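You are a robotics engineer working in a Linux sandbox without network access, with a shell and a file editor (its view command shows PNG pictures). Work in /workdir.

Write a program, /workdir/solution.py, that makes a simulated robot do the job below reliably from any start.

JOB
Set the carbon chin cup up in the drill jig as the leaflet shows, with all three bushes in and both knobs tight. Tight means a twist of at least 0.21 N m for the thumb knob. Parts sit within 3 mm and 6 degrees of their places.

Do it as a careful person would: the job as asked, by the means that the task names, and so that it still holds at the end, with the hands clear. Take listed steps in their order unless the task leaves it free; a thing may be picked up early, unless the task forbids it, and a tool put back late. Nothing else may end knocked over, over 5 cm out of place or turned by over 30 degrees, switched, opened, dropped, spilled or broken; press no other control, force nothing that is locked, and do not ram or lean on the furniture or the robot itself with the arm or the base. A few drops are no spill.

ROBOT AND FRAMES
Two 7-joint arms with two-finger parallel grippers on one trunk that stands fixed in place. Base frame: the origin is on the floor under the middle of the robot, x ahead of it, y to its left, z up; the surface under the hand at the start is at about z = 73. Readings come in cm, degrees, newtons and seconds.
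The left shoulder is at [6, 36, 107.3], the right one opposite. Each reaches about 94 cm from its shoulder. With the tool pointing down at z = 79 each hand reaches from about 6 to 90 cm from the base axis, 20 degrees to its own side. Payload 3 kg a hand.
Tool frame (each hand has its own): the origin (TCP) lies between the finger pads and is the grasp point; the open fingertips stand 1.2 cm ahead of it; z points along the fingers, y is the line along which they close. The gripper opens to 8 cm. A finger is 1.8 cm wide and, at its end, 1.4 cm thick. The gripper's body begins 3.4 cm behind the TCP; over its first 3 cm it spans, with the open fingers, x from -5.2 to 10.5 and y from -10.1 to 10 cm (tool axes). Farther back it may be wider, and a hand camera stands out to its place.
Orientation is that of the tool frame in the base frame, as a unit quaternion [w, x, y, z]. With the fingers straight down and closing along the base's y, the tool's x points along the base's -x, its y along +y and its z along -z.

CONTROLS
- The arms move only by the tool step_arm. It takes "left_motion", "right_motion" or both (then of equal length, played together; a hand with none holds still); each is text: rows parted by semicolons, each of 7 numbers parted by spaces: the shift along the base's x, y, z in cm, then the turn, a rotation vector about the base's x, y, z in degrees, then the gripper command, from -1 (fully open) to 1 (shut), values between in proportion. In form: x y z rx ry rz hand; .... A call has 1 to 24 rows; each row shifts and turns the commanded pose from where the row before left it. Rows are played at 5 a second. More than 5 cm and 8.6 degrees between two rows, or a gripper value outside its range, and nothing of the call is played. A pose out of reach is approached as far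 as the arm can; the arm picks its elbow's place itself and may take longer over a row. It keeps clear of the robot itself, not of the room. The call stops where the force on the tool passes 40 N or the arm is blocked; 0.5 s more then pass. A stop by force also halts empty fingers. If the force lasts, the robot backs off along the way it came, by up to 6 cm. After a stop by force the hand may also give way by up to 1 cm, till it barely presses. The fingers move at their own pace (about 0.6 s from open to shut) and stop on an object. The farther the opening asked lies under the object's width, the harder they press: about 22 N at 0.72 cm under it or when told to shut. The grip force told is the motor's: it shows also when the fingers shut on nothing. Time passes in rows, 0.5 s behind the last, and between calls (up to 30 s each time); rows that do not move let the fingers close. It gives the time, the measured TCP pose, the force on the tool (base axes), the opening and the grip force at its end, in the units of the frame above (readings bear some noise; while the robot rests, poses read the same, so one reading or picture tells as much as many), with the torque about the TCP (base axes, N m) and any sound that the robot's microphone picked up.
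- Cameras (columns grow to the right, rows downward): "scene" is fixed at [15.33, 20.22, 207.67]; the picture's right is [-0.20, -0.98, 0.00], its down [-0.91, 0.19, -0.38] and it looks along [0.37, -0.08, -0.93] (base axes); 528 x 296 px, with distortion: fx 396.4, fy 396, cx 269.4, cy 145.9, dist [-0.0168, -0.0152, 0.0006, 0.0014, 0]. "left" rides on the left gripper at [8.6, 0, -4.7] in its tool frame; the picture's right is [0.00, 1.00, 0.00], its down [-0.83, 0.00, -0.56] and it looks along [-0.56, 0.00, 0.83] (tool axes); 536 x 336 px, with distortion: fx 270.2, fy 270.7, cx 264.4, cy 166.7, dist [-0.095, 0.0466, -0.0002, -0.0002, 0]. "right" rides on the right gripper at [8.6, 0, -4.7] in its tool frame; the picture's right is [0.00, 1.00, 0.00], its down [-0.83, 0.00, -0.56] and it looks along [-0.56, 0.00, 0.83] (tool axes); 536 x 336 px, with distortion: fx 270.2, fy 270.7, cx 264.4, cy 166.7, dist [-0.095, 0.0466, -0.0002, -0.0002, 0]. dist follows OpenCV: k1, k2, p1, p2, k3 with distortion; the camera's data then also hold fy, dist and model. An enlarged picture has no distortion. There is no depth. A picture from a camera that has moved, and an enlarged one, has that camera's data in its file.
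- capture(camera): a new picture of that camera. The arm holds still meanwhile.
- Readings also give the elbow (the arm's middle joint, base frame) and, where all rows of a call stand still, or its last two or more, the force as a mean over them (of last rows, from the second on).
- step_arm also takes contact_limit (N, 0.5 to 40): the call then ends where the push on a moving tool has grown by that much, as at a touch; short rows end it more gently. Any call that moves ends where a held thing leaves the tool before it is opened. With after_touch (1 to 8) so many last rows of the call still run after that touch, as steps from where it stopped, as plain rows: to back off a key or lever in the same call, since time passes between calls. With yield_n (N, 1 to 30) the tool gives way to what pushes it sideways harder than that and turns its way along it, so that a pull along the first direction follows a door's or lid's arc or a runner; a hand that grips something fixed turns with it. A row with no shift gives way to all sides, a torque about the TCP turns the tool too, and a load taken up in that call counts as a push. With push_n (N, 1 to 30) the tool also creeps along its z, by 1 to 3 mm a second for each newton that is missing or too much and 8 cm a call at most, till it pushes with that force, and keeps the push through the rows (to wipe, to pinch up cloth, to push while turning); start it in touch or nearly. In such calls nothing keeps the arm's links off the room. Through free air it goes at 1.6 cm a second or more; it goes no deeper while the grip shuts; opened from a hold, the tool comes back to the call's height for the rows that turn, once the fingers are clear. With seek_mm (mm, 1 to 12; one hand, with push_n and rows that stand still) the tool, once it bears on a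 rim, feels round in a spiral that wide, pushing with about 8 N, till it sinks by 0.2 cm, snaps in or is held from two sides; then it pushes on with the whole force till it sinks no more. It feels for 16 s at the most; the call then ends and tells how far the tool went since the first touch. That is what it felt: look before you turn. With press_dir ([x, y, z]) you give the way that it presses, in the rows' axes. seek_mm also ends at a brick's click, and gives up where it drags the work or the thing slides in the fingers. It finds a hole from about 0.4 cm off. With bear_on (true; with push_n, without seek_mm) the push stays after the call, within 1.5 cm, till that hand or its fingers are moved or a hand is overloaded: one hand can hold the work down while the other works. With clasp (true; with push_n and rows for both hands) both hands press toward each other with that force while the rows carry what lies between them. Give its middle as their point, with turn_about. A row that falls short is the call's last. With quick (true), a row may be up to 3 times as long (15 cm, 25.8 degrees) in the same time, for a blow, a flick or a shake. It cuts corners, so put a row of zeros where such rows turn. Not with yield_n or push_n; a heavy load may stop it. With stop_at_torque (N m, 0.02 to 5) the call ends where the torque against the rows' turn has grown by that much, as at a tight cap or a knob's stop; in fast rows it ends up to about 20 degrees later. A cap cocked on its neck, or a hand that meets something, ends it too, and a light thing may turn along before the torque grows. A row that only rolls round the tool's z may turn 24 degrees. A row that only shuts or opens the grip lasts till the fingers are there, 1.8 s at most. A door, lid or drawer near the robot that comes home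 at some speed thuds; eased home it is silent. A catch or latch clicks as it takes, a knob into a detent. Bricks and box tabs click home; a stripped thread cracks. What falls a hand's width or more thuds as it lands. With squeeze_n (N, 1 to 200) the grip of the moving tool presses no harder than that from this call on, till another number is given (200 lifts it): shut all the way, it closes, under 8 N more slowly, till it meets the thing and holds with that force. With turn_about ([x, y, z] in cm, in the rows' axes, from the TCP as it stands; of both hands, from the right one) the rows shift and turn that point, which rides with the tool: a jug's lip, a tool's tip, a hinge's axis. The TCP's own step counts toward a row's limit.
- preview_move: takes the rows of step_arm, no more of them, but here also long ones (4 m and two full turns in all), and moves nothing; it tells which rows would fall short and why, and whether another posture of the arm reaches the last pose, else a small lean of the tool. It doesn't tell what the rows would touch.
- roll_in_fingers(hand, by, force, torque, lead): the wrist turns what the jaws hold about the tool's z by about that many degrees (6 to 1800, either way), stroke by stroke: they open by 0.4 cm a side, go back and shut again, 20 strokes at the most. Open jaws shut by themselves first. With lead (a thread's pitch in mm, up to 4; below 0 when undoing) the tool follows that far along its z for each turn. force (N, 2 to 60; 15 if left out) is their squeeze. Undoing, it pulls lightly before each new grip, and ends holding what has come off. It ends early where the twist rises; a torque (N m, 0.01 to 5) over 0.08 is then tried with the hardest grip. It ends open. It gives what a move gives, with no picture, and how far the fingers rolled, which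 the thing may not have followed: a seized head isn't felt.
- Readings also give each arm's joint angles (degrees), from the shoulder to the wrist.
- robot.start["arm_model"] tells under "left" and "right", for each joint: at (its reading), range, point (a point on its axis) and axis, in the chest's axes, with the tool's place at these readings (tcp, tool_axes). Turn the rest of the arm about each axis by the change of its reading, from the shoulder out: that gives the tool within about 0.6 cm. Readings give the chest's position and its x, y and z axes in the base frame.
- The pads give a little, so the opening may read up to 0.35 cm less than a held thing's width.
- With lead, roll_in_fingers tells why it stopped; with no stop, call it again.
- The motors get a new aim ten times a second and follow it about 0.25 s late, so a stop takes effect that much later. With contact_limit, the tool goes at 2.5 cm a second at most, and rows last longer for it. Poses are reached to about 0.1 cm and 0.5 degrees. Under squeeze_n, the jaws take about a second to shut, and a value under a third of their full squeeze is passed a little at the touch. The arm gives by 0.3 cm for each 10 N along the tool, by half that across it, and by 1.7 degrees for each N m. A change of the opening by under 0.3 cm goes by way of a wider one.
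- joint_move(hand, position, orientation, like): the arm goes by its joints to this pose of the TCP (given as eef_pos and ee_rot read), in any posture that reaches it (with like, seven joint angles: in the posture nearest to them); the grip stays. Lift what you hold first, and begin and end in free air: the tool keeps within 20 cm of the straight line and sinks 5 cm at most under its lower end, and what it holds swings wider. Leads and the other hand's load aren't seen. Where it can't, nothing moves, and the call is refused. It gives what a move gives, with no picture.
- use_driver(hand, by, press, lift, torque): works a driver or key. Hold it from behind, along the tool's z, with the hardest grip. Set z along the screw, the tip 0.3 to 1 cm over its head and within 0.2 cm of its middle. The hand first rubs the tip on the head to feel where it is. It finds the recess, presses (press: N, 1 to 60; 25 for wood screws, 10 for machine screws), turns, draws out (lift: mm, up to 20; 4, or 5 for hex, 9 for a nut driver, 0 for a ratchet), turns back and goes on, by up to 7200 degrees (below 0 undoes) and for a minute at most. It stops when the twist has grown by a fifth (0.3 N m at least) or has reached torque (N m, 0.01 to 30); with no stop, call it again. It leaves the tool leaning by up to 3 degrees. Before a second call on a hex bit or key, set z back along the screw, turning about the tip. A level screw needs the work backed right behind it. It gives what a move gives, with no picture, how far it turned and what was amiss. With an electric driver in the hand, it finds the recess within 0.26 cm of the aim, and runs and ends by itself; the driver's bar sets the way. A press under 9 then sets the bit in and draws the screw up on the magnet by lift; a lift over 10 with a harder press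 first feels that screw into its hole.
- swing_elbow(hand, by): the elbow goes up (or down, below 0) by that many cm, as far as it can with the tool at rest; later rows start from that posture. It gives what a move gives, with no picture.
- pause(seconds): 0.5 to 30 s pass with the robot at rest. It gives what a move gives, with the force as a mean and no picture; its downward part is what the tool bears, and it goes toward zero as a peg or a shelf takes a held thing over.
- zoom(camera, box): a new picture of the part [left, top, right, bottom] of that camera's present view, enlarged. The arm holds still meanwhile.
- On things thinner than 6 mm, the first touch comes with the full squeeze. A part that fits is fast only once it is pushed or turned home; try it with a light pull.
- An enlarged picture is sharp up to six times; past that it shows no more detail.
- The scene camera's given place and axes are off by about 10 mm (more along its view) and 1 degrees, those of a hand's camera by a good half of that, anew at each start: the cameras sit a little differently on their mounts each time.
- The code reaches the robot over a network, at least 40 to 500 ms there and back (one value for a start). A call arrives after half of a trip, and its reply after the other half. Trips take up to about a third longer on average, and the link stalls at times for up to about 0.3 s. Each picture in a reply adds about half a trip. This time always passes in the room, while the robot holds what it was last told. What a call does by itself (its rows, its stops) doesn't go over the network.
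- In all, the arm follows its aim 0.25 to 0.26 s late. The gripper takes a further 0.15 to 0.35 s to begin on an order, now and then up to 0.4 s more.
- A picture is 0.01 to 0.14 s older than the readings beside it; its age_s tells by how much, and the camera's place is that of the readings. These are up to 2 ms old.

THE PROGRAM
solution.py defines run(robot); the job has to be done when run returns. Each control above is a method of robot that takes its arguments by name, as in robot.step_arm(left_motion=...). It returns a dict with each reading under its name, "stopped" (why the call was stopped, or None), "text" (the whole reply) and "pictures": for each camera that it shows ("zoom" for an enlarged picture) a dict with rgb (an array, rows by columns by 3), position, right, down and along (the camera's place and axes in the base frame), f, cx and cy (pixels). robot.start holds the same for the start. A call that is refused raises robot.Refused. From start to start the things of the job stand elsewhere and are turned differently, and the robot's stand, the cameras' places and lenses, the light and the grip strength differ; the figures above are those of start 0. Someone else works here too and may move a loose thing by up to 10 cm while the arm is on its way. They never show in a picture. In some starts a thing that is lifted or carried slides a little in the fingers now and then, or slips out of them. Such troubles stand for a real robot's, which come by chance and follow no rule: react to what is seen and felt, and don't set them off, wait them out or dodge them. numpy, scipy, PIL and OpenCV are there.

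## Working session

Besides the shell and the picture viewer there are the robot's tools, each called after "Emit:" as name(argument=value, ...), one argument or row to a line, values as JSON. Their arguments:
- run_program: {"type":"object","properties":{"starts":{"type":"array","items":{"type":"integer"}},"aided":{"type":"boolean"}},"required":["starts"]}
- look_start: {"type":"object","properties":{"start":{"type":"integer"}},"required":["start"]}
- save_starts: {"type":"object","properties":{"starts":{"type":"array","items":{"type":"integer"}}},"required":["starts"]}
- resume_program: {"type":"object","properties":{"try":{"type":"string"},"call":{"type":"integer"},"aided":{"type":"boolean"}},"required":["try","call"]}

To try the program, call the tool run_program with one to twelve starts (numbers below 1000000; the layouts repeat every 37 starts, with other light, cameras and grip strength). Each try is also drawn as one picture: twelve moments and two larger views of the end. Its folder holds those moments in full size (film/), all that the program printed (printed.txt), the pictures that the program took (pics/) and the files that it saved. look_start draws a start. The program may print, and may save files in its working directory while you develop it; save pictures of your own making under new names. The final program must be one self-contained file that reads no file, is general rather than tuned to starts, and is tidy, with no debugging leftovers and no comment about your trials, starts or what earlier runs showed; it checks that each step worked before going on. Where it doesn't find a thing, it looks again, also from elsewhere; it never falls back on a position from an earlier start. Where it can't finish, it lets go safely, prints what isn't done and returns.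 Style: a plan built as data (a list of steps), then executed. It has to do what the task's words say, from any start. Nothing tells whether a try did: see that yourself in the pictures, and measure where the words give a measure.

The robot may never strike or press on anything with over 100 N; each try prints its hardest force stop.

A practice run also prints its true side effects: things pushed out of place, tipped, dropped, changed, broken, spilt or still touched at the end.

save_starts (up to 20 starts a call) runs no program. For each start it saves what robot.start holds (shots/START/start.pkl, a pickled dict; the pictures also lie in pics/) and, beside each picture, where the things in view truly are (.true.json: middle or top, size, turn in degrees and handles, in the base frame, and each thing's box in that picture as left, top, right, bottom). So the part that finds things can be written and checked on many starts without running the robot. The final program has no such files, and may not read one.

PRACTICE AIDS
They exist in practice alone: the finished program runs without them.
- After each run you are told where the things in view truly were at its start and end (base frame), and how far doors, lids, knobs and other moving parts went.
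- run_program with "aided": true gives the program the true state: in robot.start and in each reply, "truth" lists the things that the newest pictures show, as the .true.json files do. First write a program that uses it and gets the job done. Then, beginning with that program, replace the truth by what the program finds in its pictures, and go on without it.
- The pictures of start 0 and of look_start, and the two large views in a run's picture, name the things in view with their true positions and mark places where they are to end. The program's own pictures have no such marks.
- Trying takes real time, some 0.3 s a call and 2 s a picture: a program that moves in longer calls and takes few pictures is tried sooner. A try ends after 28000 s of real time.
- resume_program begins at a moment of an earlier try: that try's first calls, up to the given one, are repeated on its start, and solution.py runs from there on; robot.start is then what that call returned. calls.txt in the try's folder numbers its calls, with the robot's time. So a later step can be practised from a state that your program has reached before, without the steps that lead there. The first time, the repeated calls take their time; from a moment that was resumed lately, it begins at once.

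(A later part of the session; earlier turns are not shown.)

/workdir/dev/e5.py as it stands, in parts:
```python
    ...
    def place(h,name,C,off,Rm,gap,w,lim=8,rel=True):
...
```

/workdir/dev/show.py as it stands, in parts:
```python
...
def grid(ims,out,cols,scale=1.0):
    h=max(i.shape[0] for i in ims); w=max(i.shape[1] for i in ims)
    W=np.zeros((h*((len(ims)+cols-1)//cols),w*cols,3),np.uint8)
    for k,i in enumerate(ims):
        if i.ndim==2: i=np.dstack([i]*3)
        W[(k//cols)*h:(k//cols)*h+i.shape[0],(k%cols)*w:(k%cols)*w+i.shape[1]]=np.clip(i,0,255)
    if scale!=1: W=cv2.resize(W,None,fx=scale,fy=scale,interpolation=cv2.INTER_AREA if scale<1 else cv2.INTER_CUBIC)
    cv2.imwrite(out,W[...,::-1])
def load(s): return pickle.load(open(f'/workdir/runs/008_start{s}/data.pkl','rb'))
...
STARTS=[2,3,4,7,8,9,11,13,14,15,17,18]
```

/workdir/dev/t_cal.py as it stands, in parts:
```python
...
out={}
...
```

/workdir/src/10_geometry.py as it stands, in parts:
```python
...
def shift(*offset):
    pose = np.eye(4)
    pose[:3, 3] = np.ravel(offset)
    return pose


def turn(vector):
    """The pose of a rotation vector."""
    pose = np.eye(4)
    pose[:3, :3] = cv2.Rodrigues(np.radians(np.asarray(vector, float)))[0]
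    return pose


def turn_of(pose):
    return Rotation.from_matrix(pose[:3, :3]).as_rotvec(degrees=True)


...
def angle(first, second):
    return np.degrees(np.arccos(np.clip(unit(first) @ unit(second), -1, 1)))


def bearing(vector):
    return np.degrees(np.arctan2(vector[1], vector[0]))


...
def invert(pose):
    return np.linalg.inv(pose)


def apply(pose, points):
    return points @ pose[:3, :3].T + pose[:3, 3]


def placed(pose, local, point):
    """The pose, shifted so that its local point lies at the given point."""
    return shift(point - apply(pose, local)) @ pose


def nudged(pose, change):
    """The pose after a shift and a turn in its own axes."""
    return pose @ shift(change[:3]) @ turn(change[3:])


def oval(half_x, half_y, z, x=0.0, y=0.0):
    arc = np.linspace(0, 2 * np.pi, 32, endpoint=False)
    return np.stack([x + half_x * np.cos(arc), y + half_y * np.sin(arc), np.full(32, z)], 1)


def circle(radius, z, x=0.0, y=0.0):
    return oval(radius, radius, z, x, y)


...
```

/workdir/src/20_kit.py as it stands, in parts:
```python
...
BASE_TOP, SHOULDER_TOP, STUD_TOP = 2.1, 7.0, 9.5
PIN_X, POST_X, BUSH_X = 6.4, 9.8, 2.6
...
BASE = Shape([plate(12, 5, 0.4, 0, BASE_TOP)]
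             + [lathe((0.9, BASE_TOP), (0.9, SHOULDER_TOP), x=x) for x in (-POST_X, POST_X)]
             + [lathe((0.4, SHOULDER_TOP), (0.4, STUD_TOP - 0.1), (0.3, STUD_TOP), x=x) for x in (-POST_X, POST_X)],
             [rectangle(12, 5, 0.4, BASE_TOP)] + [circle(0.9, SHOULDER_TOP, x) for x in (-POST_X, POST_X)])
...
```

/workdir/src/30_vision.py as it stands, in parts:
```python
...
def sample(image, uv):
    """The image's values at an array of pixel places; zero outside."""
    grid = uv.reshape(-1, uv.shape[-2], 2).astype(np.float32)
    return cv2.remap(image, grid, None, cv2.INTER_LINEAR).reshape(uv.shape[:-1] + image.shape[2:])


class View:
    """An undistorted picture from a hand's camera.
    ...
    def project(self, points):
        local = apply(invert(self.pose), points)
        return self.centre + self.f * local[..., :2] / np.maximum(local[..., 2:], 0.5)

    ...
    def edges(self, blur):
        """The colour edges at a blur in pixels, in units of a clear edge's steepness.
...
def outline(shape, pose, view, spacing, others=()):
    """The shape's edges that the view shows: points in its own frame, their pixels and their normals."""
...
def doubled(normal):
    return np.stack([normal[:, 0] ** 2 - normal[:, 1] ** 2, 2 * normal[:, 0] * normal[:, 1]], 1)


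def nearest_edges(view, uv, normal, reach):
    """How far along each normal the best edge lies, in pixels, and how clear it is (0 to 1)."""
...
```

```bash
cd /workdir && cat src/20_kit.py src/30_vision.py && cat dev/t_cal.py dev/show.py dev/build.sh
```

```text
# ---------------------------------------------------------------------------
# The kit. The jig's frame lies under the middle of its base, x along it to the robot's left.
# ---------------------------------------------------------------------------

BASE_TOP, SHOULDER_TOP, STUD_TOP = 2.1, 7.0, 9.5
PIN_X, POST_X, BUSH_X = 6.4, 9.8, 2.6


def lathe(*profile, x=0.0):
    return Solid(*[circle(radius, z, x) for radius, z in profile])


def plate(half_x, half_y, corner, low, high, x=0.0, y=0.0):
    return Solid(*[rectangle(half_x, half_y, corner, z, x, y) for z in (low, high)])


def dome(*profile):
    return Solid(*[oval(half_x, half_y, z) for half_x, half_y, z in profile])


BASE = Shape([plate(12, 5, 0.4, 0, BASE_TOP)]
             + [lathe((0.9, BASE_TOP), (0.9, SHOULDER_TOP), x=x) for x in (-POST_X, POST_X)]
             + [lathe((0.4, SHOULDER_TOP), (0.4, STUD_TOP - 0.1), (0.3, STUD_TOP), x=x) for x in (-POST_X, POST_X)],
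             [rectangle(12, 5, 0.4, BASE_TOP)] + [circle(0.9, SHOULDER_TOP, x) for x in (-POST_X, POST_X)])
PIN = Shape([lathe((0.48, 0), (0.6, 0.12), (0.6, 3.48), (0.48, 3.6))], [circle(0.6, z) for z in (0.12, 3.48)], True)
FORM = Shape([plate(7.8, 2.7, 0.7, 0, 1.6), dome((4.0, 2.2, 1.6), (4.0, 2.2, 3.0), (3.4, 1.85, 3.7), (2.0, 1.1, 4.15), (0.5, 0.3, 4.3))],
             [rectangle(7.8, 2.7, 0.7, 1.6)] + [circle(0.65, 1.6, x) for x in (-PIN_X, PIN_X)])
CUP = Shape([dome((4.5, 2.5, 0), (4.5, 2.5, 1.5), (3.8, 2.1, 2.3), (2.2, 1.2, 2.85), (0.5, 0.3, 3.0))])
TEMPLATE = Shape([plate(11.4, 1.9, 0.4, 0, 1.2)],
                 [rectangle(11.4, 1.9, 0.4, 1.2)] + [circle(0.72, 1.2, x) for x in (-BUSH_X, 0, BUSH_X)]
                 + [circle(0.45, 1.2, x) for x in (-POST_X, POST_X)])
BUSH = Shape([lathe((0.62, 0), (0.7, 0.08), (0.7, 1.2)), lathe((0.96, 1.2), (0.96, 2.4), (0.86, 2.5))],
             [circle(0.86, 2.5), circle(0.3, 2.5)], True)
KNOB = Shape([lathe((0.8, 0), (0.8, 0.7)), lathe((1.58, 0.7), (1.58, 2.05), (1.4, 2.2))],
             [circle(1.4, 2.2), circle(0.36, 2.2)], True)


# ---------------------------------------------------------------------------
# Fitting shapes to the edges in pictures
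# ---------------------------------------------------------------------------

def sample(image, uv):
    """The image's values at an array of pixel places; zero outside."""
    grid = uv.reshape(-1, uv.shape[-2], 2).astype(np.float32)
    return cv2.remap(image, grid, None, cv2.INTER_LINEAR).reshape(uv.shape[:-1] + image.shape[2:])


class View:
    """An undistorted picture from a hand's camera.

    mounts holds, for each camera, how it truly sits against its given place.
    blockers are the (solid, pose) pairs of the fingers that stand in the picture.
    """

    def __init__(self, picture, camera, mounts, blockers=()):
        self.rgb, self.camera, self.mounts, self.blockers = picture["rgb"], camera, mounts, list(blockers)
        self.f, self.centre = picture["f"], np.array([picture["cx"], picture["cy"]])
        self.given = shift(picture["position"])
        self.given[:3, :3] = Rotation.from_matrix(
            np.stack([picture["right"], picture["down"], picture["along"]], 1)).as_matrix()
        self.fields = {}

    @property
    def pose(self):
        return self.given @ self.mounts[self.camera]

    def project(self, points):
        local = apply(invert(self.pose), points)
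        return self.centre + self.f * local[..., :2] / np.maximum(local[..., 2:], 0.5)

    def shows(self, uv, border=3):
        return ((uv > border) & (uv < np.array(self.rgb.shape[1::-1]) - 1 - border)).all(-1)

    def blocked(self, points):
        hidden = np.zeros(len(points), bool)
        for solid, pose in self.blockers:
            back = invert(pose)
            hidden |= solid.hides(apply(back, points), apply(back, self.pose[:3, 3]))
        return hidden

    def scale(self, point):
        """Pixels to a cm at the point."""
        return self.f / max(apply(invert(self.pose), point)[2], 0.5)

    def at_height(self, uv, z):
        ray = self.pose[:3, :3] @ np.append((uv - self.centre) / self.f, 1)
        return self.pose[:3, 3] + ray * (z - self.pose[2, 3]) / ray[2]

    def edges(self, blur):
        """The colour edges at a blur in pixels, in units of a clear edge's steepness.

        The channels are the steepness times the cosine and the sine of twice the
        edge's direction, so that light-to-dark and dark-to-light read alike.
        """
        blur = 2 ** (max(round(np.log2(blur) * 2), 0) / 2)
        if blur not in self.fields:
            image = cv2.GaussianBlur(self.rgb.astype(np.float32), (0, 0), 0.8 * blur)
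            dx, dy = (cv2.Sobel(image, -1, *order, scale=1 / 8) for order in ((1, 0), (0, 1)))
            field = np.dstack([(dx * dx - dy * dy).sum(2), 2 * (dx * dy).sum(2)])
            steepness = np.sqrt(np.hypot(field[..., 0], field[..., 1])) + 1e-6
            light = cv2.blur(image.mean(2), (15, 15))
            clear = 2 * np.percentile(steepness[::3, ::3], 40) + (0.02 * light + 0.5) / blur
            self.fields[blur] = (field / (steepness * clear)[..., None]).astype(np.float16)
        return self.fields[blur].astype(np.float32)


def outline(shape, pose, view, spacing, others=()):
    """The shape's edges that the view shows: points in its own frame, their pixels and their normals."""
    to_camera = invert(view.pose) @ pose
    eye = invert(to_camera)[:3, 3]

    def pixels(points):
        local = apply(to_camera, points)
        return view.centre + view.f * local[:, :2] / np.maximum(local[:, 2:], 0.5)

    loops = [solid.corners[cv2.convexHull(pixels(solid.corners).astype(np.float32), returnPoints=False)[:, 0]]
             for solid in shape.solids]
    points, ahead = [], []
    for loop in loops + list(shape.rims):
        sides = np.roll(loop, -1, 0) - loop
        lengths = np.linalg.norm(sides, axis=1) + 1e-9
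        ends = np.cumsum(lengths)
        count = max(int(ends[-1] / spacing), 10)
        along = (np.arange(count) + 0.5) * ends[-1] / count
        side = np.searchsorted(ends, along)
        points.append(loop[side] + sides[side] * (1 - (ends[side] - along) / lengths[side])[:, None])
        ahead.append(sides[side] / lengths[side, None])
    points, ahead = np.vstack(points), np.vstack(ahead)
    uv = pixels(points)
    seen = view.shows(uv)
    for solid in shape.solids:
        seen[seen] = ~solid.hides(points[seen], eye)
    for solid, where in view.blockers + list(others):
        relative = invert(where) @ pose
        seen[seen] = ~solid.hides(apply(relative, points[seen]), apply(relative, eye))
    tangent = unit(pixels(points[seen] + 0.01 * ahead[seen]) - uv[seen])
    return points[seen], uv[seen], tangent[:, ::-1] * (1, -1)


def doubled(normal):
    return np.stack([normal[:, 0] ** 2 - normal[:, 1] ** 2, 2 * normal[:, 0] * normal[:, 1]], 1)


def nearest_edges(view, uv, normal, reach):
    """How far along each normal the best edge lies, in pixels, and how clear it is (0 to 1)."""
    blur = max(1.0, reach / 6)
    steps = np.arange(-int(reach / blur) - 2, int(reach / blur) + 3) * blur
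    field = sample(view.edges(blur), uv[:, None] + steps[:, None] * normal[:, None])
    steepness = np.linalg.norm(field, axis=2)
    left, here, right = steepness[:, :-2], steepness[:, 1:-1], steepness[:, 2:]
    offset = steps[1:-1] + blur * np.clip((right - left) / (2 * np.maximum(2 * here - left - right, 1e-6)), -1, 1)
    parallel = np.clip(np.einsum("nsk,nk->ns", field[:, 1:-1], doubled(normal)) / (here + 1e-6), 0, 1) ** 2
    clear = (here >= left) & (here > right)
    clear = clear * parallel * here ** 2 / (here ** 2 + 1)
    best = np.argmax(clear * here ** 0.3 * np.exp(-1.5 * (offset / reach) ** 2), 1)
    rows = np.arange(len(uv))
    return offset[rows, best], clear[rows, best]


def edge_equations(shape, pose, view, reach, others=()):
    """Weighted linear equations that pull the outline onto the picture's edges.

    Returns the slopes for a change of the shape's pose, those for a change of
    the camera's mount, the misses, and each outline point's agreement (0 to 1).
    """
    points, uv, normal = outline(shape, pose, view, max(0.1, shape.radius / 40), others)
    if len(points) < 8:
        return np.zeros((0, 6)), np.zeros((0, 6)), np.zeros(0), np.zeros(0)
    scale = view.scale(apply(pose, points.mean(0)))
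    reach = max(reach * scale, 2.5)
    miss, clear = nearest_edges(view, uv, normal, reach)
    to_camera = invert(view.pose) @ pose
    local = apply(to_camera, points)
    pull = np.column_stack([normal, -(normal * local[:, :2]).sum(1) / local[:, 2]]) * view.f / local[:, 2:]
    own = pull @ to_camera[:3, :3]
    by_pose = np.hstack([own, np.radians(np.cross(points, own))])
    by_mount = -np.hstack([pull, np.radians(np.cross(local, pull))])
    spread = np.hypot(0.5, 0.02 * scale)
    weight = np.sqrt(clear / (1 + (miss / (0.35 * reach)) ** 2) ** 2) / (3 * spread)
    agreement = clear * np.exp(-0.5 * (miss / (2 * spread)) ** 2)
    return by_pose * weight[:, None], by_mount * weight[:, None], miss * weight, agreement


def fit(shape, pose, views, reach=0.4, others=(), trust=(2, 2, 2, 20, 20, 20)):
    """Refine a pose on the views' edges; returns it with the share of its outline that they bear out.

    reach is how far off the pose may be, trust how well it is known along and about its own axes.
    """
    start, stiffness = pose, np.diag(1 / np.square(np.array(trust, float)))
    reaches = np.geomspace(reach, 0.06, max(2, int(np.log(reach / 0.06) / 0.3) + 1))
    for size in [reach, *reaches, 0.06]:
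        parts = [edge_equations(shape, pose, view, size, others) for view in views]
        slopes, misses = np.vstack([p[0] for p in parts]), np.concatenate([p[2] for p in parts])
        moved = invert(start) @ pose
        drift = np.append(moved[:3, 3], turn_of(moved))
        change = np.linalg.solve(slopes.T @ slopes + stiffness, slopes.T @ misses - stiffness @ drift)
        change[5] *= not shape.round
        pose = nudged(pose, change)
    agreement = np.concatenate([p[3] for p in parts])
    return pose, agreement.sum() / max(len(agreement), 20)


def calibrate(jig, views, mounts):
    """Fit the jig's level pose and the cameras' mounts together; the mounts are changed in place."""
    cameras = list(mounts)
    free = [0, 1, 2, 5]
    stiffness = np.diag(1 / np.square([5, 5, 5, 20] + [0.6, 0.6, 0.6, 1, 1, 1] * len(cameras)))
    for reach in (1.2, 1.2, 0.9, 0.7, 0.5, 0.35, 0.25, 0.18, 0.12, 0.1, 0.1):
        drift = np.concatenate([np.zeros(4)] + [np.append(m[:3, 3], turn_of(m)) for m in mounts.values()])
        matrix, target, shares = stiffness.copy(), -stiffness @ drift, []
        for view in views:
            by_pose, by_mount, misses, agreement = edge_equations(BASE, jig, view, reach)
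            slopes = np.zeros((len(misses), len(target)))
            slopes[:, :4] = by_pose[:, free]
            slopes[:, 4 + 6 * cameras.index(view.camera):][:, :6] = by_mount
            matrix += slopes.T @ slopes
            target += slopes.T @ misses
            shares.append(agreement.sum() / max(len(agreement), 20))
        change = np.linalg.solve(matrix, target)
        jig = jig @ shift(change[:3]) @ turn(change[3] * Z)
        for k, camera in enumerate(cameras):
            mounts[camera] = nudged(mounts[camera], change[4 + 6 * k:][:6])
    return jig, np.array(shares)


import sys,time; sys.path.insert(0,'/workdir/dev')
from show import *; import core; from core import *
np.set_printoptions(precision=3,suppress=True,linewidth=200)
out={}
for s in STARTS:
    D=load(s); b=D['truth']['drill jig base'][0]['centre']
    mounts={'left':np.eye(4),'right':np.eye(4)}
    V=[View(d['pic'],d['hand'],mounts) for d in D['data'] if d['tag']=='cal']
    t=time.time()
    jig,sh=calibrate(shift(b[0]+.5,b[1]-.4,74.3)@turn(91*Z),V,mounts)
    print(s,jig[:3,3]-[b[0],b[1],74],'%.2f'%bearing(jig[:3,0]),[np.append(m[:3,3],turn_of(m)).round(2) for m in mounts.values()],sh.round(2),'%.1fs'%(time.time()-t))
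    out[s]=(jig,mounts)
    if s==int(sys.argv[1]): grid([overlay(core,BASE,jig,v,1.5) for v in V[:4]],'/workdir/pics/a.png',2)
pickle.dump(out,open('/workdir/dev/cal.pkl','wb'))
import pickle,sys,numpy as np,cv2
def grid(ims,out,cols,scale=1.0):
    h=max(i.shape[0] for i in ims); w=max(i.shape[1] for i in ims)
    W=np.zeros((h*((len(ims)+cols-1)//cols),w*cols,3),np.uint8)
    for k,i in enumerate(ims):
        if i.ndim==2: i=np.dstack([i]*3)
        W[(k//cols)*h:(k//cols)*h+i.shape[0],(k%cols)*w:(k%cols)*w+i.shape[1]]=np.clip(i,0,255)
    if scale!=1: W=cv2.resize(W,None,fx=scale,fy=scale,interpolation=cv2.INTER_AREA if scale<1 else cv2.INTER_CUBIC)
    cv2.imwrite(out,W[...,::-1])
def load(s): return pickle.load(open(f'/workdir/runs/008_start{s}/data.pkl','rb'))
def overlay(core,shape,pose,view,scale=1,others=(),img=None,color=(255,0,255),sp=None):
    im=cv2.resize(view.rgb,None,fx=scale,fy=scale,interpolation=cv2.INTER_CUBIC) if img is None else img
    _,uv,_=core.outline(shape,pose,view,sp or max(0.08,shape.radius/60),others)
    for u,v in (uv+.5)*scale-.5: cv2.circle(im,(int(u*16),int(v*16)),12,color,-1,cv2.LINE_AA,4)
    return im
STARTS=[2,3,4,7,8,9,11,13,14,15,17,18]
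#!/bin/bash
cd /workdir; cat src/*.py > dev/core.py
```

```bash
cd /workdir && cat dev/mini.py dev/e6.py
```

```text
import numpy as np, time, pickle
from scipy.spatial.transform import Rotation as Rot
DOWN=np.diag([-1.,1.,-1.])
def rz(d): return Rot.from_euler('z',d,degrees=True).as_matrix()
def ry(d): return Rot.from_euler('y',d,degrees=True).as_matrix()
def rx(d): return Rot.from_euler('x',d,degrees=True).as_matrix()
class R:
    def __init__(s,robot):
        s.r=robot; s.last=robot.start; s.grip={'left':-1,'right':-1}; s.log=[]
    def pose(s,h):
        q=s.last[h+'_ee_rot']
        return np.array(s.last[h+'_eef_pos']),Rot.from_quat([q[1],q[2],q[3],q[0]]).as_matrix()
    def go(s,h,p,Rm=None,g=None,step=4.5,hold=0,**kw):
        p0,R0=s.pose(h)
        if Rm is None: Rm=R0
        if g is not None: s.grip[h]=g
        d=np.array(p,float)-p0; rv=Rot.from_matrix(Rm@R0.T).as_rotvec(degrees=True)
        n=int(max(1,np.ceil(np.linalg.norm(d)/step),np.ceil(np.linalg.norm(rv)/8.4)))
        rows=[' '.join('%.4f'%v for v in [*(d/n),*(rv/n),s.grip[h]])]*n+['0 0 0 0 0 0 %.3f'%s.grip[h]]*hold
        while rows:
            s.last=s.r.step_arm(**{h+'_motion':';'.join(rows[:24])},**kw); rows=rows[24:]
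            if s.last['stopped']: print('STOP',s.last['stopped']); break
        return s.last
    def proj(s,pic,P):
        d=np.array(P)-pic['position']
        x=d@pic['right']/(d@pic['along']); y=d@pic['down']/(d@pic['along'])
        return pic['cx']+pic['f']*x,pic['cy']+pic['f']*y
    def cap(s,h):
        r=s.r.capture(camera=h); pic=r['pictures'][h]; s.log.append((h,pic,s.pose(h))); return pic
    def zoom(s,h,box):
        r=s.r.zoom(camera=h,box=[float(b) for b in box]); pic=r['pictures']['zoom']; s.log.append((h,pic,s.pose(h))); return pic
    def aim(s,h,P,dist,yaw=0,tilt=0):
        # camera axis through P; tilt 0 = camera looks straight down
        Rm=rz(yaw)@ry(-tilt+34.25)@DOWN
        al=Rm@np.array([-.5628,0,.8266]); c=np.array(P)-al*dist
        p=c-Rm@np.array([8.6,0,-4.7])
        return p,Rm
    def st(s,h,tag=''):
        L=s.last; print(f"  {tag} t={L['t']} p={L[h+'_eef_pos']} F={L.get(h+'_mean force',L[h+'_contact_force'])} M={L[h+'_moment']} w={L[h+'_gripper_width']} gf={L[h+'_grasp_force']} stop={str(L['stopped'])[:20]}", [l for l in L['text'].split('\n') if not l.startswith(('stopped in row','left_','right_','t:','chest','left joints','right joints'))])
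    def fine(s,h,p,Rm,n=4):
        s.go(h,p,Rm,hold=1)
        for k in range(n):
            p0,R0=s.pose(h); e=np.array(p)-p0; rv=Rot.from_matrix(Rm@R0.T).as_rotvec(degrees=True)
            if np.linalg.norm(e[:2])<0.05 and np.linalg.norm(rv)<0.3: break
            s.last=s.r.step_arm(**{h+'_motion':' '.join('%.4f'%v for v in [*(e*.7),*(rv*.7),s.grip[h]])})
        print('  fine',k,(np.array(p)-s.pose(h)[0]).round(2))
    def truth(s,name,near):
        r=s.r.capture(camera='scene'); T=r['truth']
        r2=[t for t in T if name in t['name']]
        if not r2:
            for c in('left','right'):
                r2+=[t for t in s.r.capture(camera=c)['truth'] if name in t['name']]
        if not r2: return None
        t=min(r2,key=lambda t:np.linalg.norm(np.array(t['centre'])-near)); print('  TRUTH',t['centre'],t['yaw'],t['tilt'],t['foot_top_z']); return t
    def look(s,h,P,half):
        p,Rm=s.pose(h); c=p+Rm@np.array([8.55,0,-4.7]); d=np.array(P)-c
        al=Rm@np.array([-.5628,0,.8266]); dn=Rm@np.array([-.8266,0,-.5628]); rt=Rm[:,1]
        u=264.4+270*(d@rt)/(d@al); v=166.7+270*(d@dn)/(d@al); w=max(45,half/(d@al)*270)
        u=np.clip(u,w,536-w); v=np.clip(v,w*.627,336-w*.627)
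        return s.zoom(h,[u-w,v-w*.627,u+w,v+w*.627])
def G(w): return float(np.clip(1-w/4,-1,1))
import sys
SH={'left':np.array([6,36,107.3]),'right':np.array([6,-36,107.3])}
def run(robot):
    sys.stdout=open('log.txt','w',buffering=1)
    m=R(robot); t0=time.time()
    T={}
    def note(r):
        for t in r.get('truth') or []:
            if not any(np.linalg.norm(np.array(t['centre'])-u['centre'])<1 for u in T.get(t['name'],[])): T.setdefault(t['name'],[]).append(t)
    note(robot.start)
    B=np.array(T['drill jig base'][0]['centre']); data=[]
    yaw={'left':0.,'right':0.}; lean={'left':0.,'right':0.}
    def both(goals):
        rows={}
        n=1
        for h,(p,y,l) in goals.items():
            n=max(n,np.linalg.norm(np.array(p)-m.pose(h)[0])/4.6,np.hypot(y-yaw[h],l-lean[h])/8.0)
        n=int(np.ceil(n))
        for h,(p,y,l) in goals.items():
            p0,R0=m.pose(h); rr=[]; Rp=rz(yaw[h])@ry(-lean[h])@DOWN
            for k in range(1,n+1):
                Rn=rz(yaw[h]+(y-yaw[h])*k/n)@ry(-(lean[h]+(l-lean[h])*k/n))@DOWN
                rr.append(' '.join('%.4f'%v for v in [*((np.array(p)-p0)/n),*Rot.from_matrix(Rn@Rp.T).as_rotvec(degrees=True),-1])); Rp=Rn
            rows[h]=rr+['0 0 0 0 0 0 -1']; yaw[h]=y; lean[h]=l
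        for i in range(0,n+1,24):
            m.last=robot.step_arm(**{h+'_motion':';'.join(r[i:i+24]) for h,r in rows.items()})
            if m.last['stopped']: print('STOP',m.last['stopped'])
        for h,(p,y,l) in goals.items():
            e=np.linalg.norm(m.pose(h)[0]-p); a=Rot.from_matrix(m.pose(h)[1]@(rz(y)@ry(-l)@DOWN).T).magnitude()*57.3
            print(h,np.round(p,1),round(y),round(l),'err %.1f %.1f'%(e,a),m.last[h+'_joint angles'])
            if a>1.5:
                m.go(h,m.pose(h)[0],rz(y)@ry(-l)@DOWN)
    def shot(tag,h,P=None,half=None):
        if P is None:
            r=robot.zoom(camera=h,box=[0,0,536,336]); note(r); pic=r['pictures']['zoom']
        else: pic=m.look(h,P,half)
        data.append(dict(tag=tag,hand=h,pic=pic,P=P,p=m.last[h+'_eef_pos'],q=m.last[h+'_ee_rot']))
    def aim(h,P,dist,y,tilt):
        p,Rm=m.aim(h,P,dist,y,tilt); return p,y,tilt-34.25
    park={'left':([45,45,100],0,0),'right':([45,-45,100],0,0)}
    both({'left':([55,20,112],0,-10),'right':park['right']}); shot('find','left')
    for h,o in(('left','right'),('right','left')):
        d=B-SH[h]; az=np.degrees(np.arctan2(d[1],d[0])); s=1 if h=='right' else -1
        if h=='right': both({'left':park['left']})
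        for da,tilt,dist in((-50,34,30),(-25,58,32),(20,25,30),(50,58,32),(75,34,30)):
            both({h:aim(h,B,dist,az+s*da,tilt)}); shot('cal',h,B,15)
    for k in range(5):
        yl=B[1]+[2,15,28,41,54][k]; yr=B[1]-[54,41,28,15,2][k]
        both({'left':([B[0],yl-8.6,97],-90,0),'right':([B[0],yr+8.6,97],90,0)}) if k else (both({'right':([B[0],yr+8.6,97],90,0)}),both({'left':([B[0],yl-8.6,97],-90,0)}))
        shot('survey','left'); shot('survey','right')
    for k in range(3):
        both({'left':([B[0]-13,B[1]+[45,28,10][k],101],0,0),'right':([B[0]-13,B[1]-[10,28,45][k],101],0,0)}); shot('front','left'); shot('front','right')
    both(park)
    things=[t for n,ts in T.items() for t in ts if 'jig' not in n]
    for h in('left','right'):
        mine=[t for t in things if (t['centre'][1]>4)==(h=='left')]
        mine.sort(key=lambda t:t['centre'][1]*(1 if h=='left' else -1)*-1)
        for i,t in enumerate(mine):
            P=np.array(t['centre']); d=P-SH[h]; az=np.degrees(np.arctan2(d[1],d[0])); big=t['size'][0]
            half=max(4,big/2+2.5)
            for da in((-35,35) if i%2 else(35,-35)):
                both({h:aim(h,P,22 if big<12 else 26,az+da,36)}); shot('close:'+t['name'],h,P,half*(1.25 if big>12 else 1))
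        both({h:park[h]})
    pickle.dump(dict(data=data,truth=T,start={k:v for k,v in robot.start.items()}),open('data.pkl','wb'))
    print('real',time.time()-t0,'cpu',time.process_time())
```

```bash
cd /workdir && cat > dev/v1.py <<'E'
import sys; sys.path.insert(0,'/workdir/dev')
from show import *
s=int(sys.argv[1]); tag=sys.argv[2]; cols=int(sys.argv[3]); sc=float(sys.argv[4])
D=load(s)
ims=[d['pic']['rgb'] for d in D['data'] if d['tag'].startswith(tag)]
grid(ims,'/workdir/pics/a.png',cols,sc)
E
python3 dev/v1.py 2 cal 3 1.0; python3 - <<'E'
import sys; sys.path.insert(0,'/workdir/dev')
from show import *
D=load(2)
for n,ts in D['truth'].items():
    for t in ts: print(t)
E
```

```text
{'name': 'dowel pin', 'centre': [50.6, 35.5, 75.8], 'size': [1.2, 1.2, 3.6], 'yaw': 100.0, 'tilt': 0, 'foot_top_z': [74.0, 77.6]}
{'name': 'dowel pin', 'centre': [52.2, 17.6, 75.8], 'size': [1.2, 1.2, 3.6], 'yaw': 154.0, 'tilt': 0, 'foot_top_z': [74.0, 77.6]}
{'name': 'green form', 'centre': [68.3, 48.1, 76.1], 'size': [15.6, 5.4, 4.3], 'yaw': 2.0, 'tilt': 0, 'foot_top_z': [74.0, 78.3]}
{'name': 'carbon chin cup', 'centre': [71.2, 38.6, 75.5], 'size': [9.1, 5.0, 3.0], 'yaw': 180.0, 'tilt': 0, 'foot_top_z': [74.0, 77.0]}
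{'name': 'drill template', 'centre': [68.1, -15.5, 74.6], 'size': [22.8, 3.8, 1.2], 'yaw': -86.0, 'tilt': 0, 'foot_top_z': [74.0, 75.2]}
{'name': 'red drill bush', 'centre': [55.3, -32.7, 73.9], 'size': [2.0, 1.9, 2.5], 'yaw': -163.0, 'tilt': 90, 'foot_top_z': [72.6, 75.3]}
{'name': 'red drill bush', 'centre': [48.2, -25.0, 75.2], 'size': [2.0, 1.9, 2.5], 'yaw': 120.0, 'tilt': 0, 'foot_top_z': [74.0, 76.5]}
{'name': 'yellow drill bush', 'centre': [72.3, 8.3, 75.2], 'size': [2.0, 1.9, 2.5], 'yaw': -117.0, 'tilt': 0, 'foot_top_z': [74.0, 76.5]}
{'name': 'thumb knob', 'centre': [43.6, 14.5, 74.2], 'size': [3.3, 3.1, 2.2], 'yaw': 146.0, 'tilt': 6, 'foot_top_z': [72.9, 75.5]}
{'name': 'thumb knob', 'centre': [75.1, -18.6, 75.1], 'size': [3.3, 3.1, 2.2], 'yaw': -85.0, 'tilt': 0, 'foot_top_z': [74.0, 76.2]}
{'name': 'drill jig base', 'centre': [59.3, 12.0, 78.7], 'size': [24.0, 10.0, 9.5], 'yaw': -90.0, 'tilt': 0, 'foot_top_z': [74.0, 83.5]}
{'name': 'drill jig kit board', 'centre': [60.8, 12.0, 74.2], 'size': [76.0, 32.0, 2.4], 'yaw': -90.0, 'tilt': 0, 'foot_top_z': [73.0, 75.4]}
{'name': 'drill jig leaflet', 'centre': [90.4, 22.3, 86.3], 'size': [42.0, 19.3, 26.5], 'yaw': -87.0, 'tilt': 0, 'foot_top_z': [73.0, 99.5]}
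```

View /workdir/pics/a.png

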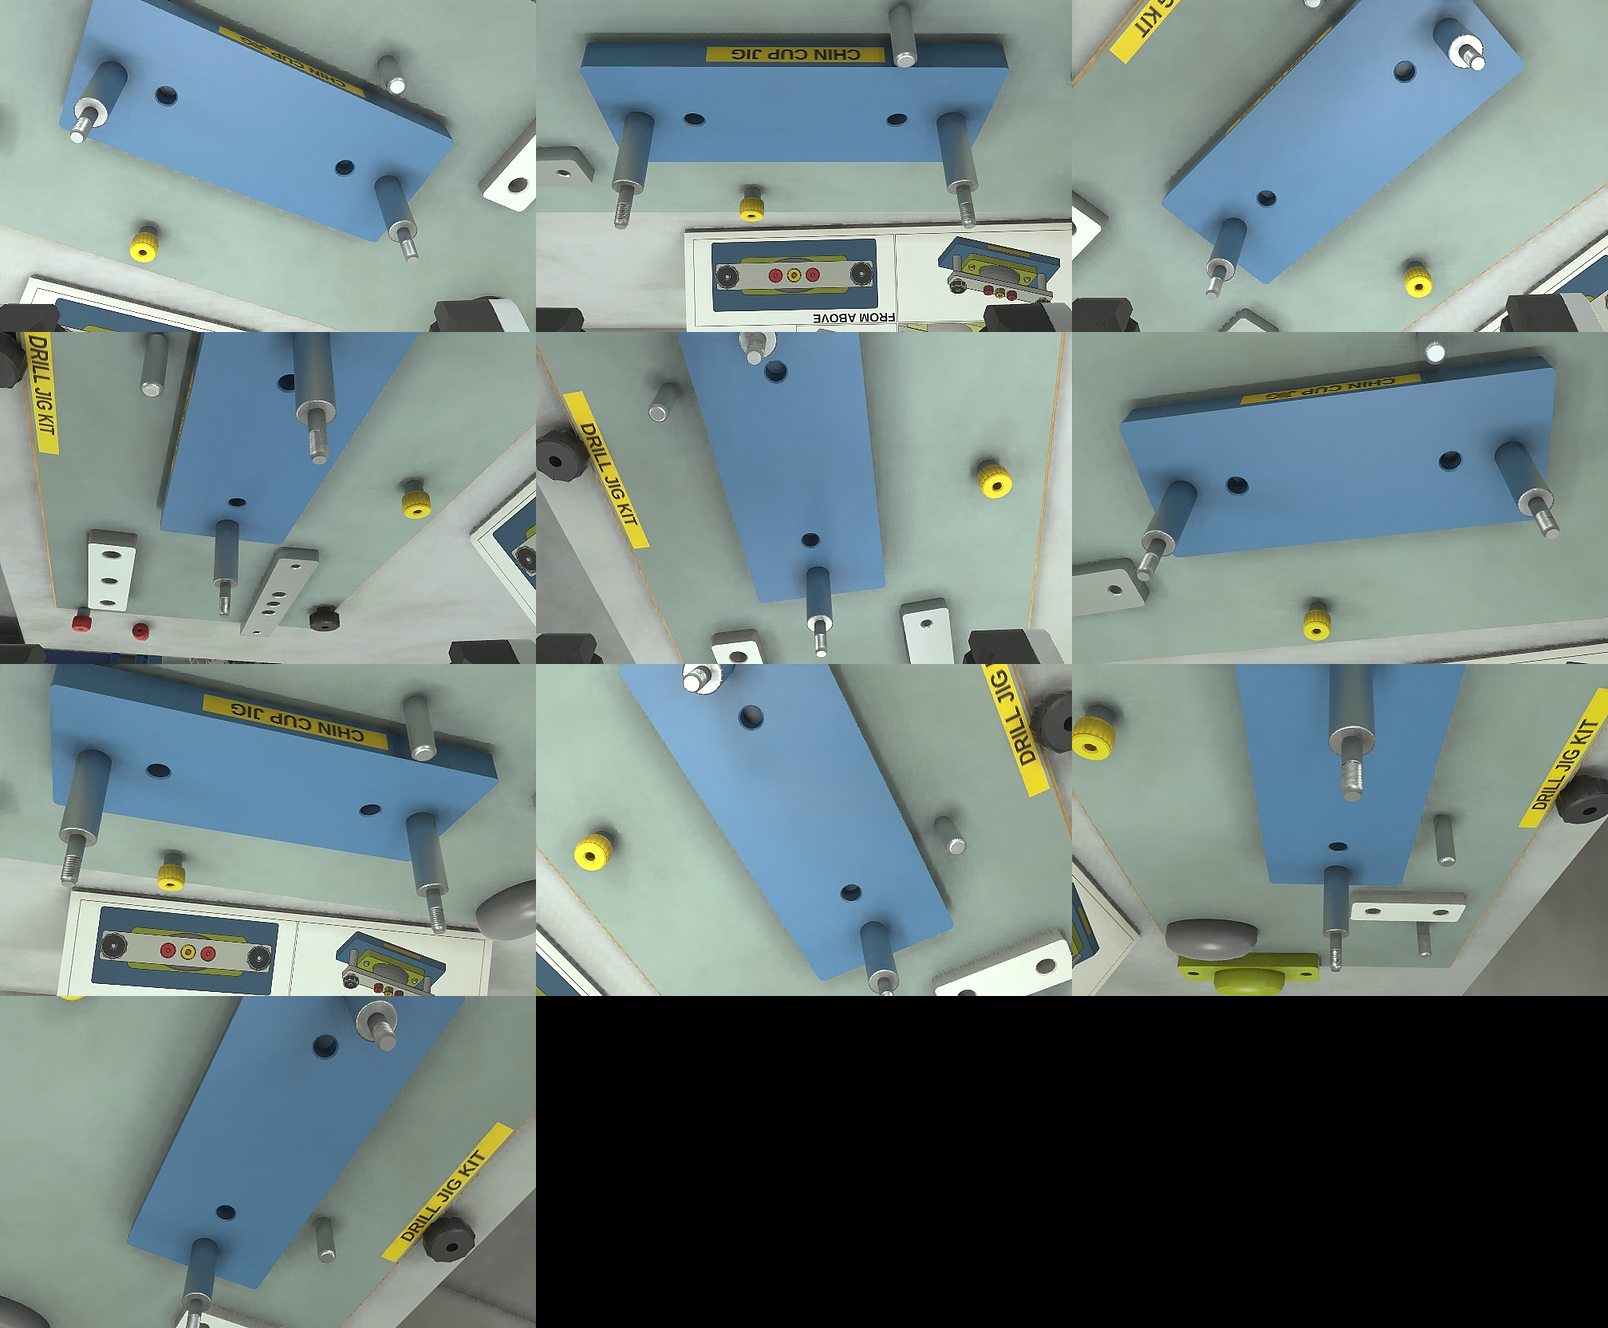

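```bash
cd /workdir && python3 - <<'E'
import re
s=open('src/30_vision.py').read()
i=s.index('def edge_equations')
s=s[:i]+'''class Match:
    """A shape's outline paired with the nearest edges, within a reach, in one view."""

    def __init__(self, shape, pose, view, reach, others=()):
        self.view = view
        self.points, uv, self.normal = outline(shape, pose, view, max(0.1, shape.radius / 40), others)
        scale = view.scale(apply(pose, shape.middle))
        reach = max(reach * scale, 2.5)
        miss, clear = nearest_edges(view, uv, self.normal, reach) if len(uv) else np.zeros((2, 0))
        spread = np.hypot(0.5, 0.02 * scale)
        self.edge = uv + miss[:, None] * self.normal
        self.weight = np.sqrt(clear) / (1 + (miss / (0.35 * reach)) ** 2) / (3 * spread)
        self.agreement = clear * np.exp(-0.5 * (miss / (2 * spread)) ** 2)

    def equations(self, pose):
        """Weighted misses at a pose, with their slopes for a change of that pose and of the camera's mount."""
        to_camera = invert(self.view.pose) @ pose
        local = apply(to_camera, self.points)
        miss = ((self.edge - self.view.project(apply(pose, self.points))) * self.normal).sum(1)
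        pull = np.column_stack([self.normal, -(self.normal * local[:, :2]).sum(1) / local[:, 2]])
        pull *= self.view.f / local[:, 2:] * self.weight[:, None]
        own = pull @ to_camera[:3, :3]
        return (miss * self.weight, np.hstack([own, np.radians(np.cross(self.points, own))]),
                -np.hstack([pull, np.radians(np.cross(local, pull))]))


def share(matches):
    """The share of the outline that the pictures bear out."""
    agreement = np.concatenate([match.agreement for match in matches])
    return agreement.sum() / max(len(agreement), 20)


def narrowing(reach):
    return [reach, *np.geomspace(reach, 0.06, max(2, int(np.log(reach / 0.06) / 0.3) + 1)), 0.06]


def fit(shape, pose, views, reach=0.4, others=(), trust=(2, 2, 2, 20, 20, 20)):
    """Refine a pose on the views' edges; returns it with the share of its outline that they bear out.

    reach is how far off the pose may be, trust how well it is known along and about its own axes.
    """
    start, stiffness = pose, np.diag(1 / np.square(np.array(trust, float)))
    for size in narrowing(reach):
        matches = [Match(shape, pose, view, size, others) for view in views]
        misses, slopes, _ = (np.concatenate(part) for part in zip(*[match.equations(pose) for match in matches]))
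        change = np.linalg.solve(slopes.T @ slopes + stiffness,
                                 slopes.T @ misses - stiffness @ change_of(invert(start) @ pose))
        change[5] *= not shape.round
        pose = nudged(pose, change)
    return pose, share(matches)


def slide(shape, pose, view, reach, others=(), grain=0.25):
    """Slide the outline over the picture; returns the score of its best place and the pose there."""
    middle = apply(pose, shape.middle)
    scale = view.scale(middle)
    _, uv, normal = outline(shape, pose, view, max(0.25, shape.radius / 16), others)
    if len(uv) < 8:
        return 0.0, pose
    step = max(grain * scale, 1.0)
    count = int(reach * scale / step) + 1
    offsets = step * np.mgrid[-count:count + 1, -count:count + 1].reshape(2, -1).T
    field = sample(view.edges(step), uv + offsets[:, None])
    field /= np.hypot(np.linalg.norm(field, axis=2, keepdims=True), 2)
    scores = np.einsum("onk,nk->o", field, doubled(normal)) / (len(uv) + 8)
    best = np.argmax(scores)
    return scores[best], shift(view.pose[:3, :2] @ offsets[best] / scale) @ pose


def calibrate(jig, views, mounts):
    """Fit the jig's level pose and the cameras' mounts together; the mounts are changed in place.

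    Returns the pose with the share of its outline that each view bears out.
    """
    matches = []
    for view in views:
        _, pose = max((slide(BASE, shift(view.pose[:3, 2] * depth) @ jig, view, 3) for depth in range(-2, 3)),
                      key=lambda scored: scored[0])
        matches.append(Match(BASE, fit(BASE, pose, [view], 0.5, trust=(2, 2, 2, 3, 3, 3))[0], view, 0.1))
    typical = np.median([share([match]) for match in matches])
    matches = [match for match in matches if share([match]) > 0.75 * typical]
    cameras = list(mounts)
    stiffness = np.diag(1 / np.square([5, 5, 5, 20] + [0.6, 0.6, 0.9, 1, 1, 1] * len(cameras)))
    for reach in (None, None, 0.3, 0.2, 0.15, 0.1, 0.1):
        matrix = stiffness.copy()
        target = -stiffness @ np.concatenate([np.zeros(4)] + [change_of(mount) for mount in mounts.values()])
        matches = [Match(BASE, jig, view, reach) for view in views] if reach else matches
        for match in matches:
            misses, by_pose, by_mount = match.equations(jig)
            slopes = np.zeros((len(misses), len(target)))
            slopes[:, :4] = by_pose[:, [0, 1, 2, 5]]
            slopes[:, 4 + 6 * cameras.index(match.view.camera):][:, :6] = by_mount
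            matrix += slopes.T @ slopes
            target += slopes.T @ misses
        change = np.linalg.solve(matrix, target)
        jig = jig @ shift(change[:3]) @ turn(change[3] * Z)
        for k, camera in enumerate(cameras):
            mounts[camera] = nudged(mounts[camera], change[4 + 6 * k:][:6])
    return jig, np.array([share([match]) for match in matches])


'''
open('src/30_vision.py','w').write(s)
g=open('src/10_geometry.py').read()
g=g.replace('''def oval(''','''def change_of(pose):
    return np.append(pose[:3, 3], turn_of(pose))


def oval(''',1)
open('src/10_geometry.py','w').write(g)
k=open('src/20_kit.py').read()
k=k.replace("+ [circle(0.9, SHOULDER_TOP, x) for x in (-POST_X, POST_X)])","+ [circle(0.9, SHOULDER_TOP, x) for x in (-POST_X, POST_X)]\n             + [circle(0.66, BASE_TOP, x) for x in (-PIN_X, PIN_X)])")
open('src/20_kit.py','w').write(k)
E
dev/build.sh; python3 dev/t_cal.py 2
```

```text
2 [ 0.014 -0.013 -0.047] 89.89 [array([ 0.47,  0.53, -1.53, -0.41,  0.12,  0.49]), array([ 0.01, -0.24,  1.71, -0.19, -0.08, -0.12])] [0.78 0.79 0.78 0.78 0.81 0.75 0.85 0.79 0.82 0.71] 4.5s
3 [ 0.004  0.041 -0.028] 89.99 [array([ 0.45,  0.09, -0.34,  0.3 , -0.18, -0.2 ]), array([-0.04,  0.09, -0.29, -0.11, -0.33, -0.37])] [0.73 0.8  0.73 0.7  0.81 0.75 0.86 0.72 0.85 0.78] 3.8s
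4 [-0.012  0.077  0.006] 90.10 [array([ 0.11,  0.11, -0.65, -0.04,  0.29,  0.16]), array([ 0.27,  0.02, -0.65,  0.53, -0.29,  0.14])] [0.75 0.79 0.7  0.82 0.78 0.77 0.82 0.75 0.82 0.82] 4.0s
7 [ 0.078  0.04  -0.006] 89.93 [array([ 0.24,  0.26, -0.08,  0.84, -0.14,  0.17]), array([ 0.05, -0.21, -0.76,  0.4 ,  0.  , -0.13])] [0.75 0.81 0.8  0.79 0.74 0.75 0.81 0.67 0.84 0.76] 4.7s
8 [ 0.005  0.021 -0.029] 90.25 [array([ 0.44,  0.14,  0.61, -0.34, -0.46, -0.32]), array([-0.14,  1.01,  0.91,  0.47,  0.29,  0.28])] [0.74 0.81 0.75 0.75 0.86 0.78 0.83 0.76 0.82 0.85] 4.5s
9 [0.002 0.038 0.085] 89.75 [array([-0.49,  0.27, -0.35, -0.06,  0.28,  0.43]), array([-0.04, -0.23, -0.57,  0.41,  0.66, -0.42])] [0.75 0.79 0.72 0.82 0.8  0.73 0.78 0.74 0.85 0.85] 4.6s
11 [ 0.029 -0.002 -0.039] 90.06 [array([-0.01,  0.42,  0.44, -0.57,  0.27,  0.07]), array([ 0.15, -0.61,  1.32,  0.1 , -0.44,  0.31])] [0.74 0.8  0.71 0.76 0.82 0.75 0.79 0.7  0.81 0.75] 4.4s
13 [-0.002 -0.031  0.03 ] 90.05 [array([-0.35, -0.37, -0.2 , -0.04, -0.05, -0.57]), array([ 0.13, -0.16,  0.07,  0.26,  0.01,  0.21])] [0.73 0.8  0.72 0.78 0.77 0.77 0.83 0.74 0.81 0.84] 4.5s
14 [-0.036 -0.041 -0.004] 89.98 [array([-0.06, -0.09, -1.76, -0.41, -0.16,  0.52]), array([ 0.53, -0.37, -0.61, -0.03,  0.18,  0.06])] [0.7  0.78 0.72 0.75 0.79 0.77 0.85 0.74 0.83 0.84] 4.2s
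15 [-0.051  0.064 -0.04 ] 89.98 [array([ 0.12,  0.47, -1.41, -0.22, -0.03, -0.2 ]), array([-0.13,  0.36,  0.45, -0.22,  0.27,  0.73])] [0.77 0.81 0.74 0.85 0.84 0.7  0.8  0.73 0.81 0.83] 4.2s
17 [-0.016 -0.068 -0.089] 89.95 [array([-0.25,  0.62, -0.1 , -0.02,  0.48,  0.07]), array([-0.63, -0.1 ,  0.63,  0.16,  0.12, -0.33])] [0.77 0.84 0.77 0.76 0.79 0.69 0.85 0.72 0.84 0.7 ] 4.6s
18 [-0.013 -0.039 -0.062] 89.83 [array([-0.11,  0.2 ,  0.12, -0.19,  0.23,  0.02]), array([ 0.52,  0.25, -0.11, -0.33,  0.21,  0.49])] [0.78 0.83 0.79 0.75 0.84 0.74 0.82 0.72 0.75 0.73] 4.2s
```

```bash
cd /workdir && cat >> dev/show.py <<'E'
def kinds(core): return {'dowel pin':core.PIN,'green form':core.FORM,'carbon chin cup':core.CUP,'drill template':core.TEMPLATE,'red drill bush':core.BUSH,'yellow drill bush':core.BUSH,'thumb knob':core.KNOB}
def closeups(core,starts=STARTS):
    cal=pickle.load(open('/workdir/dev/cal.pkl','rb')); out=[]
    for s in starts:
        D=load(s); jig,mounts=cal[s]; C=[d for d in D['data'] if d['tag'].startswith('close:')]
        for a,b in zip(C[::2],C[1::2]):
            name=a['tag'][6:]
            if name not in kinds(core): continue
            t=min(D['truth'][name],key=lambda t:np.linalg.norm(np.array(t['centre'])-a['P']))
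            out.append((s,name,t,[core.View(d['pic'],d['hand'],mounts) for d in (a,b)]))
    return out
def truepose(core,shape,t): return core.placed(core.turn(t['yaw']*core.Z),shape.middle,np.array(t['centre']))
def crop(core,shape,pose,view,size=260,draw=True,pad=1.15):
    c=view.project(core.apply(pose,shape.middle)); r=view.scale(core.apply(pose,shape.middle))*shape.radius*pad; k=size/(2*r)
    M=np.array([[k,0,size/2-k*c[0]],[0,k,size/2-k*c[1]]]); im=cv2.warpAffine(view.rgb,M,(size,size),flags=cv2.INTER_CUBIC)
    if draw:
        _,uv,_=core.outline(shape,pose,view,max(0.1,shape.radius/30))
        for u,v in (uv-c)*k+size/2: cv2.circle(im,(int(u*16),int(v*16)),13,(255,0,255),-1,cv2.LINE_AA,4)
    return im
E
cat > dev/t_fit.py <<'E'
import sys,time; sys.path.insert(0,'/workdir/dev')
from show import *; import core; from core import *
np.set_printoptions(precision=2,suppress=True,linewidth=200)
ims=[];N=int(sys.argv[2]);size=int(sys.argv[3])
for key in sys.argv[1].split(','):
  E=[];n=0
  for s,name,t,V in closeups(core):
    if key not in name or t['tilt']>1: continue
    sh=kinds(core)[name]; p0=truepose(core,sh,t)
    p,a=fit(sh,p0,V,0.3)
    E.append([*(apply(p,sh.middle)-t['centre']),angle(p[:3,2],Z),(bearing(p[:3,0])-t['yaw']+90)%180-90,a])
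    if n<N: ims+=[crop(core,sh,p,v,size) for v in V]; n+=1
  E=np.array(E); print(key,len(E),'mean',E.mean(0),'std',E.std(0),'max',abs(E).max(0),'min share %.2f'%E[:,-1].min())
grid(ims,'/workdir/pics/a.png',max(1,1600//size))
E
python3 dev/t_fit.py pin,red,yellow,knob 2 400
```

```text
pin 24 mean [ 0.    0.02 -0.03  0.51 -0.    0.73] std [0.04 0.05 0.06 0.19 0.   0.04] max [0.09 0.12 0.16 0.85 0.01 0.8 ] min share 0.64
red 22 mean [-0.    0.02  0.09  1.56  0.    0.66] std [0.04 0.05 0.06 0.62 0.02 0.03] max [0.11 0.1  0.23 3.17 0.06 0.7 ] min share 0.61
yellow 10 mean [-0.01  0.    0.11  1.89  0.    0.62] std [0.04 0.04 0.07 0.73 0.01 0.03] max [0.08 0.07 0.2  2.67 0.04 0.66] min share 0.58
knob 17 mean [0.02 0.   0.12 5.75 0.01 0.47] std [0.03 0.03 0.04 0.81 0.16 0.02] max [0.08 0.06 0.19 6.95 0.34 0.5 ] min share 0.40
```

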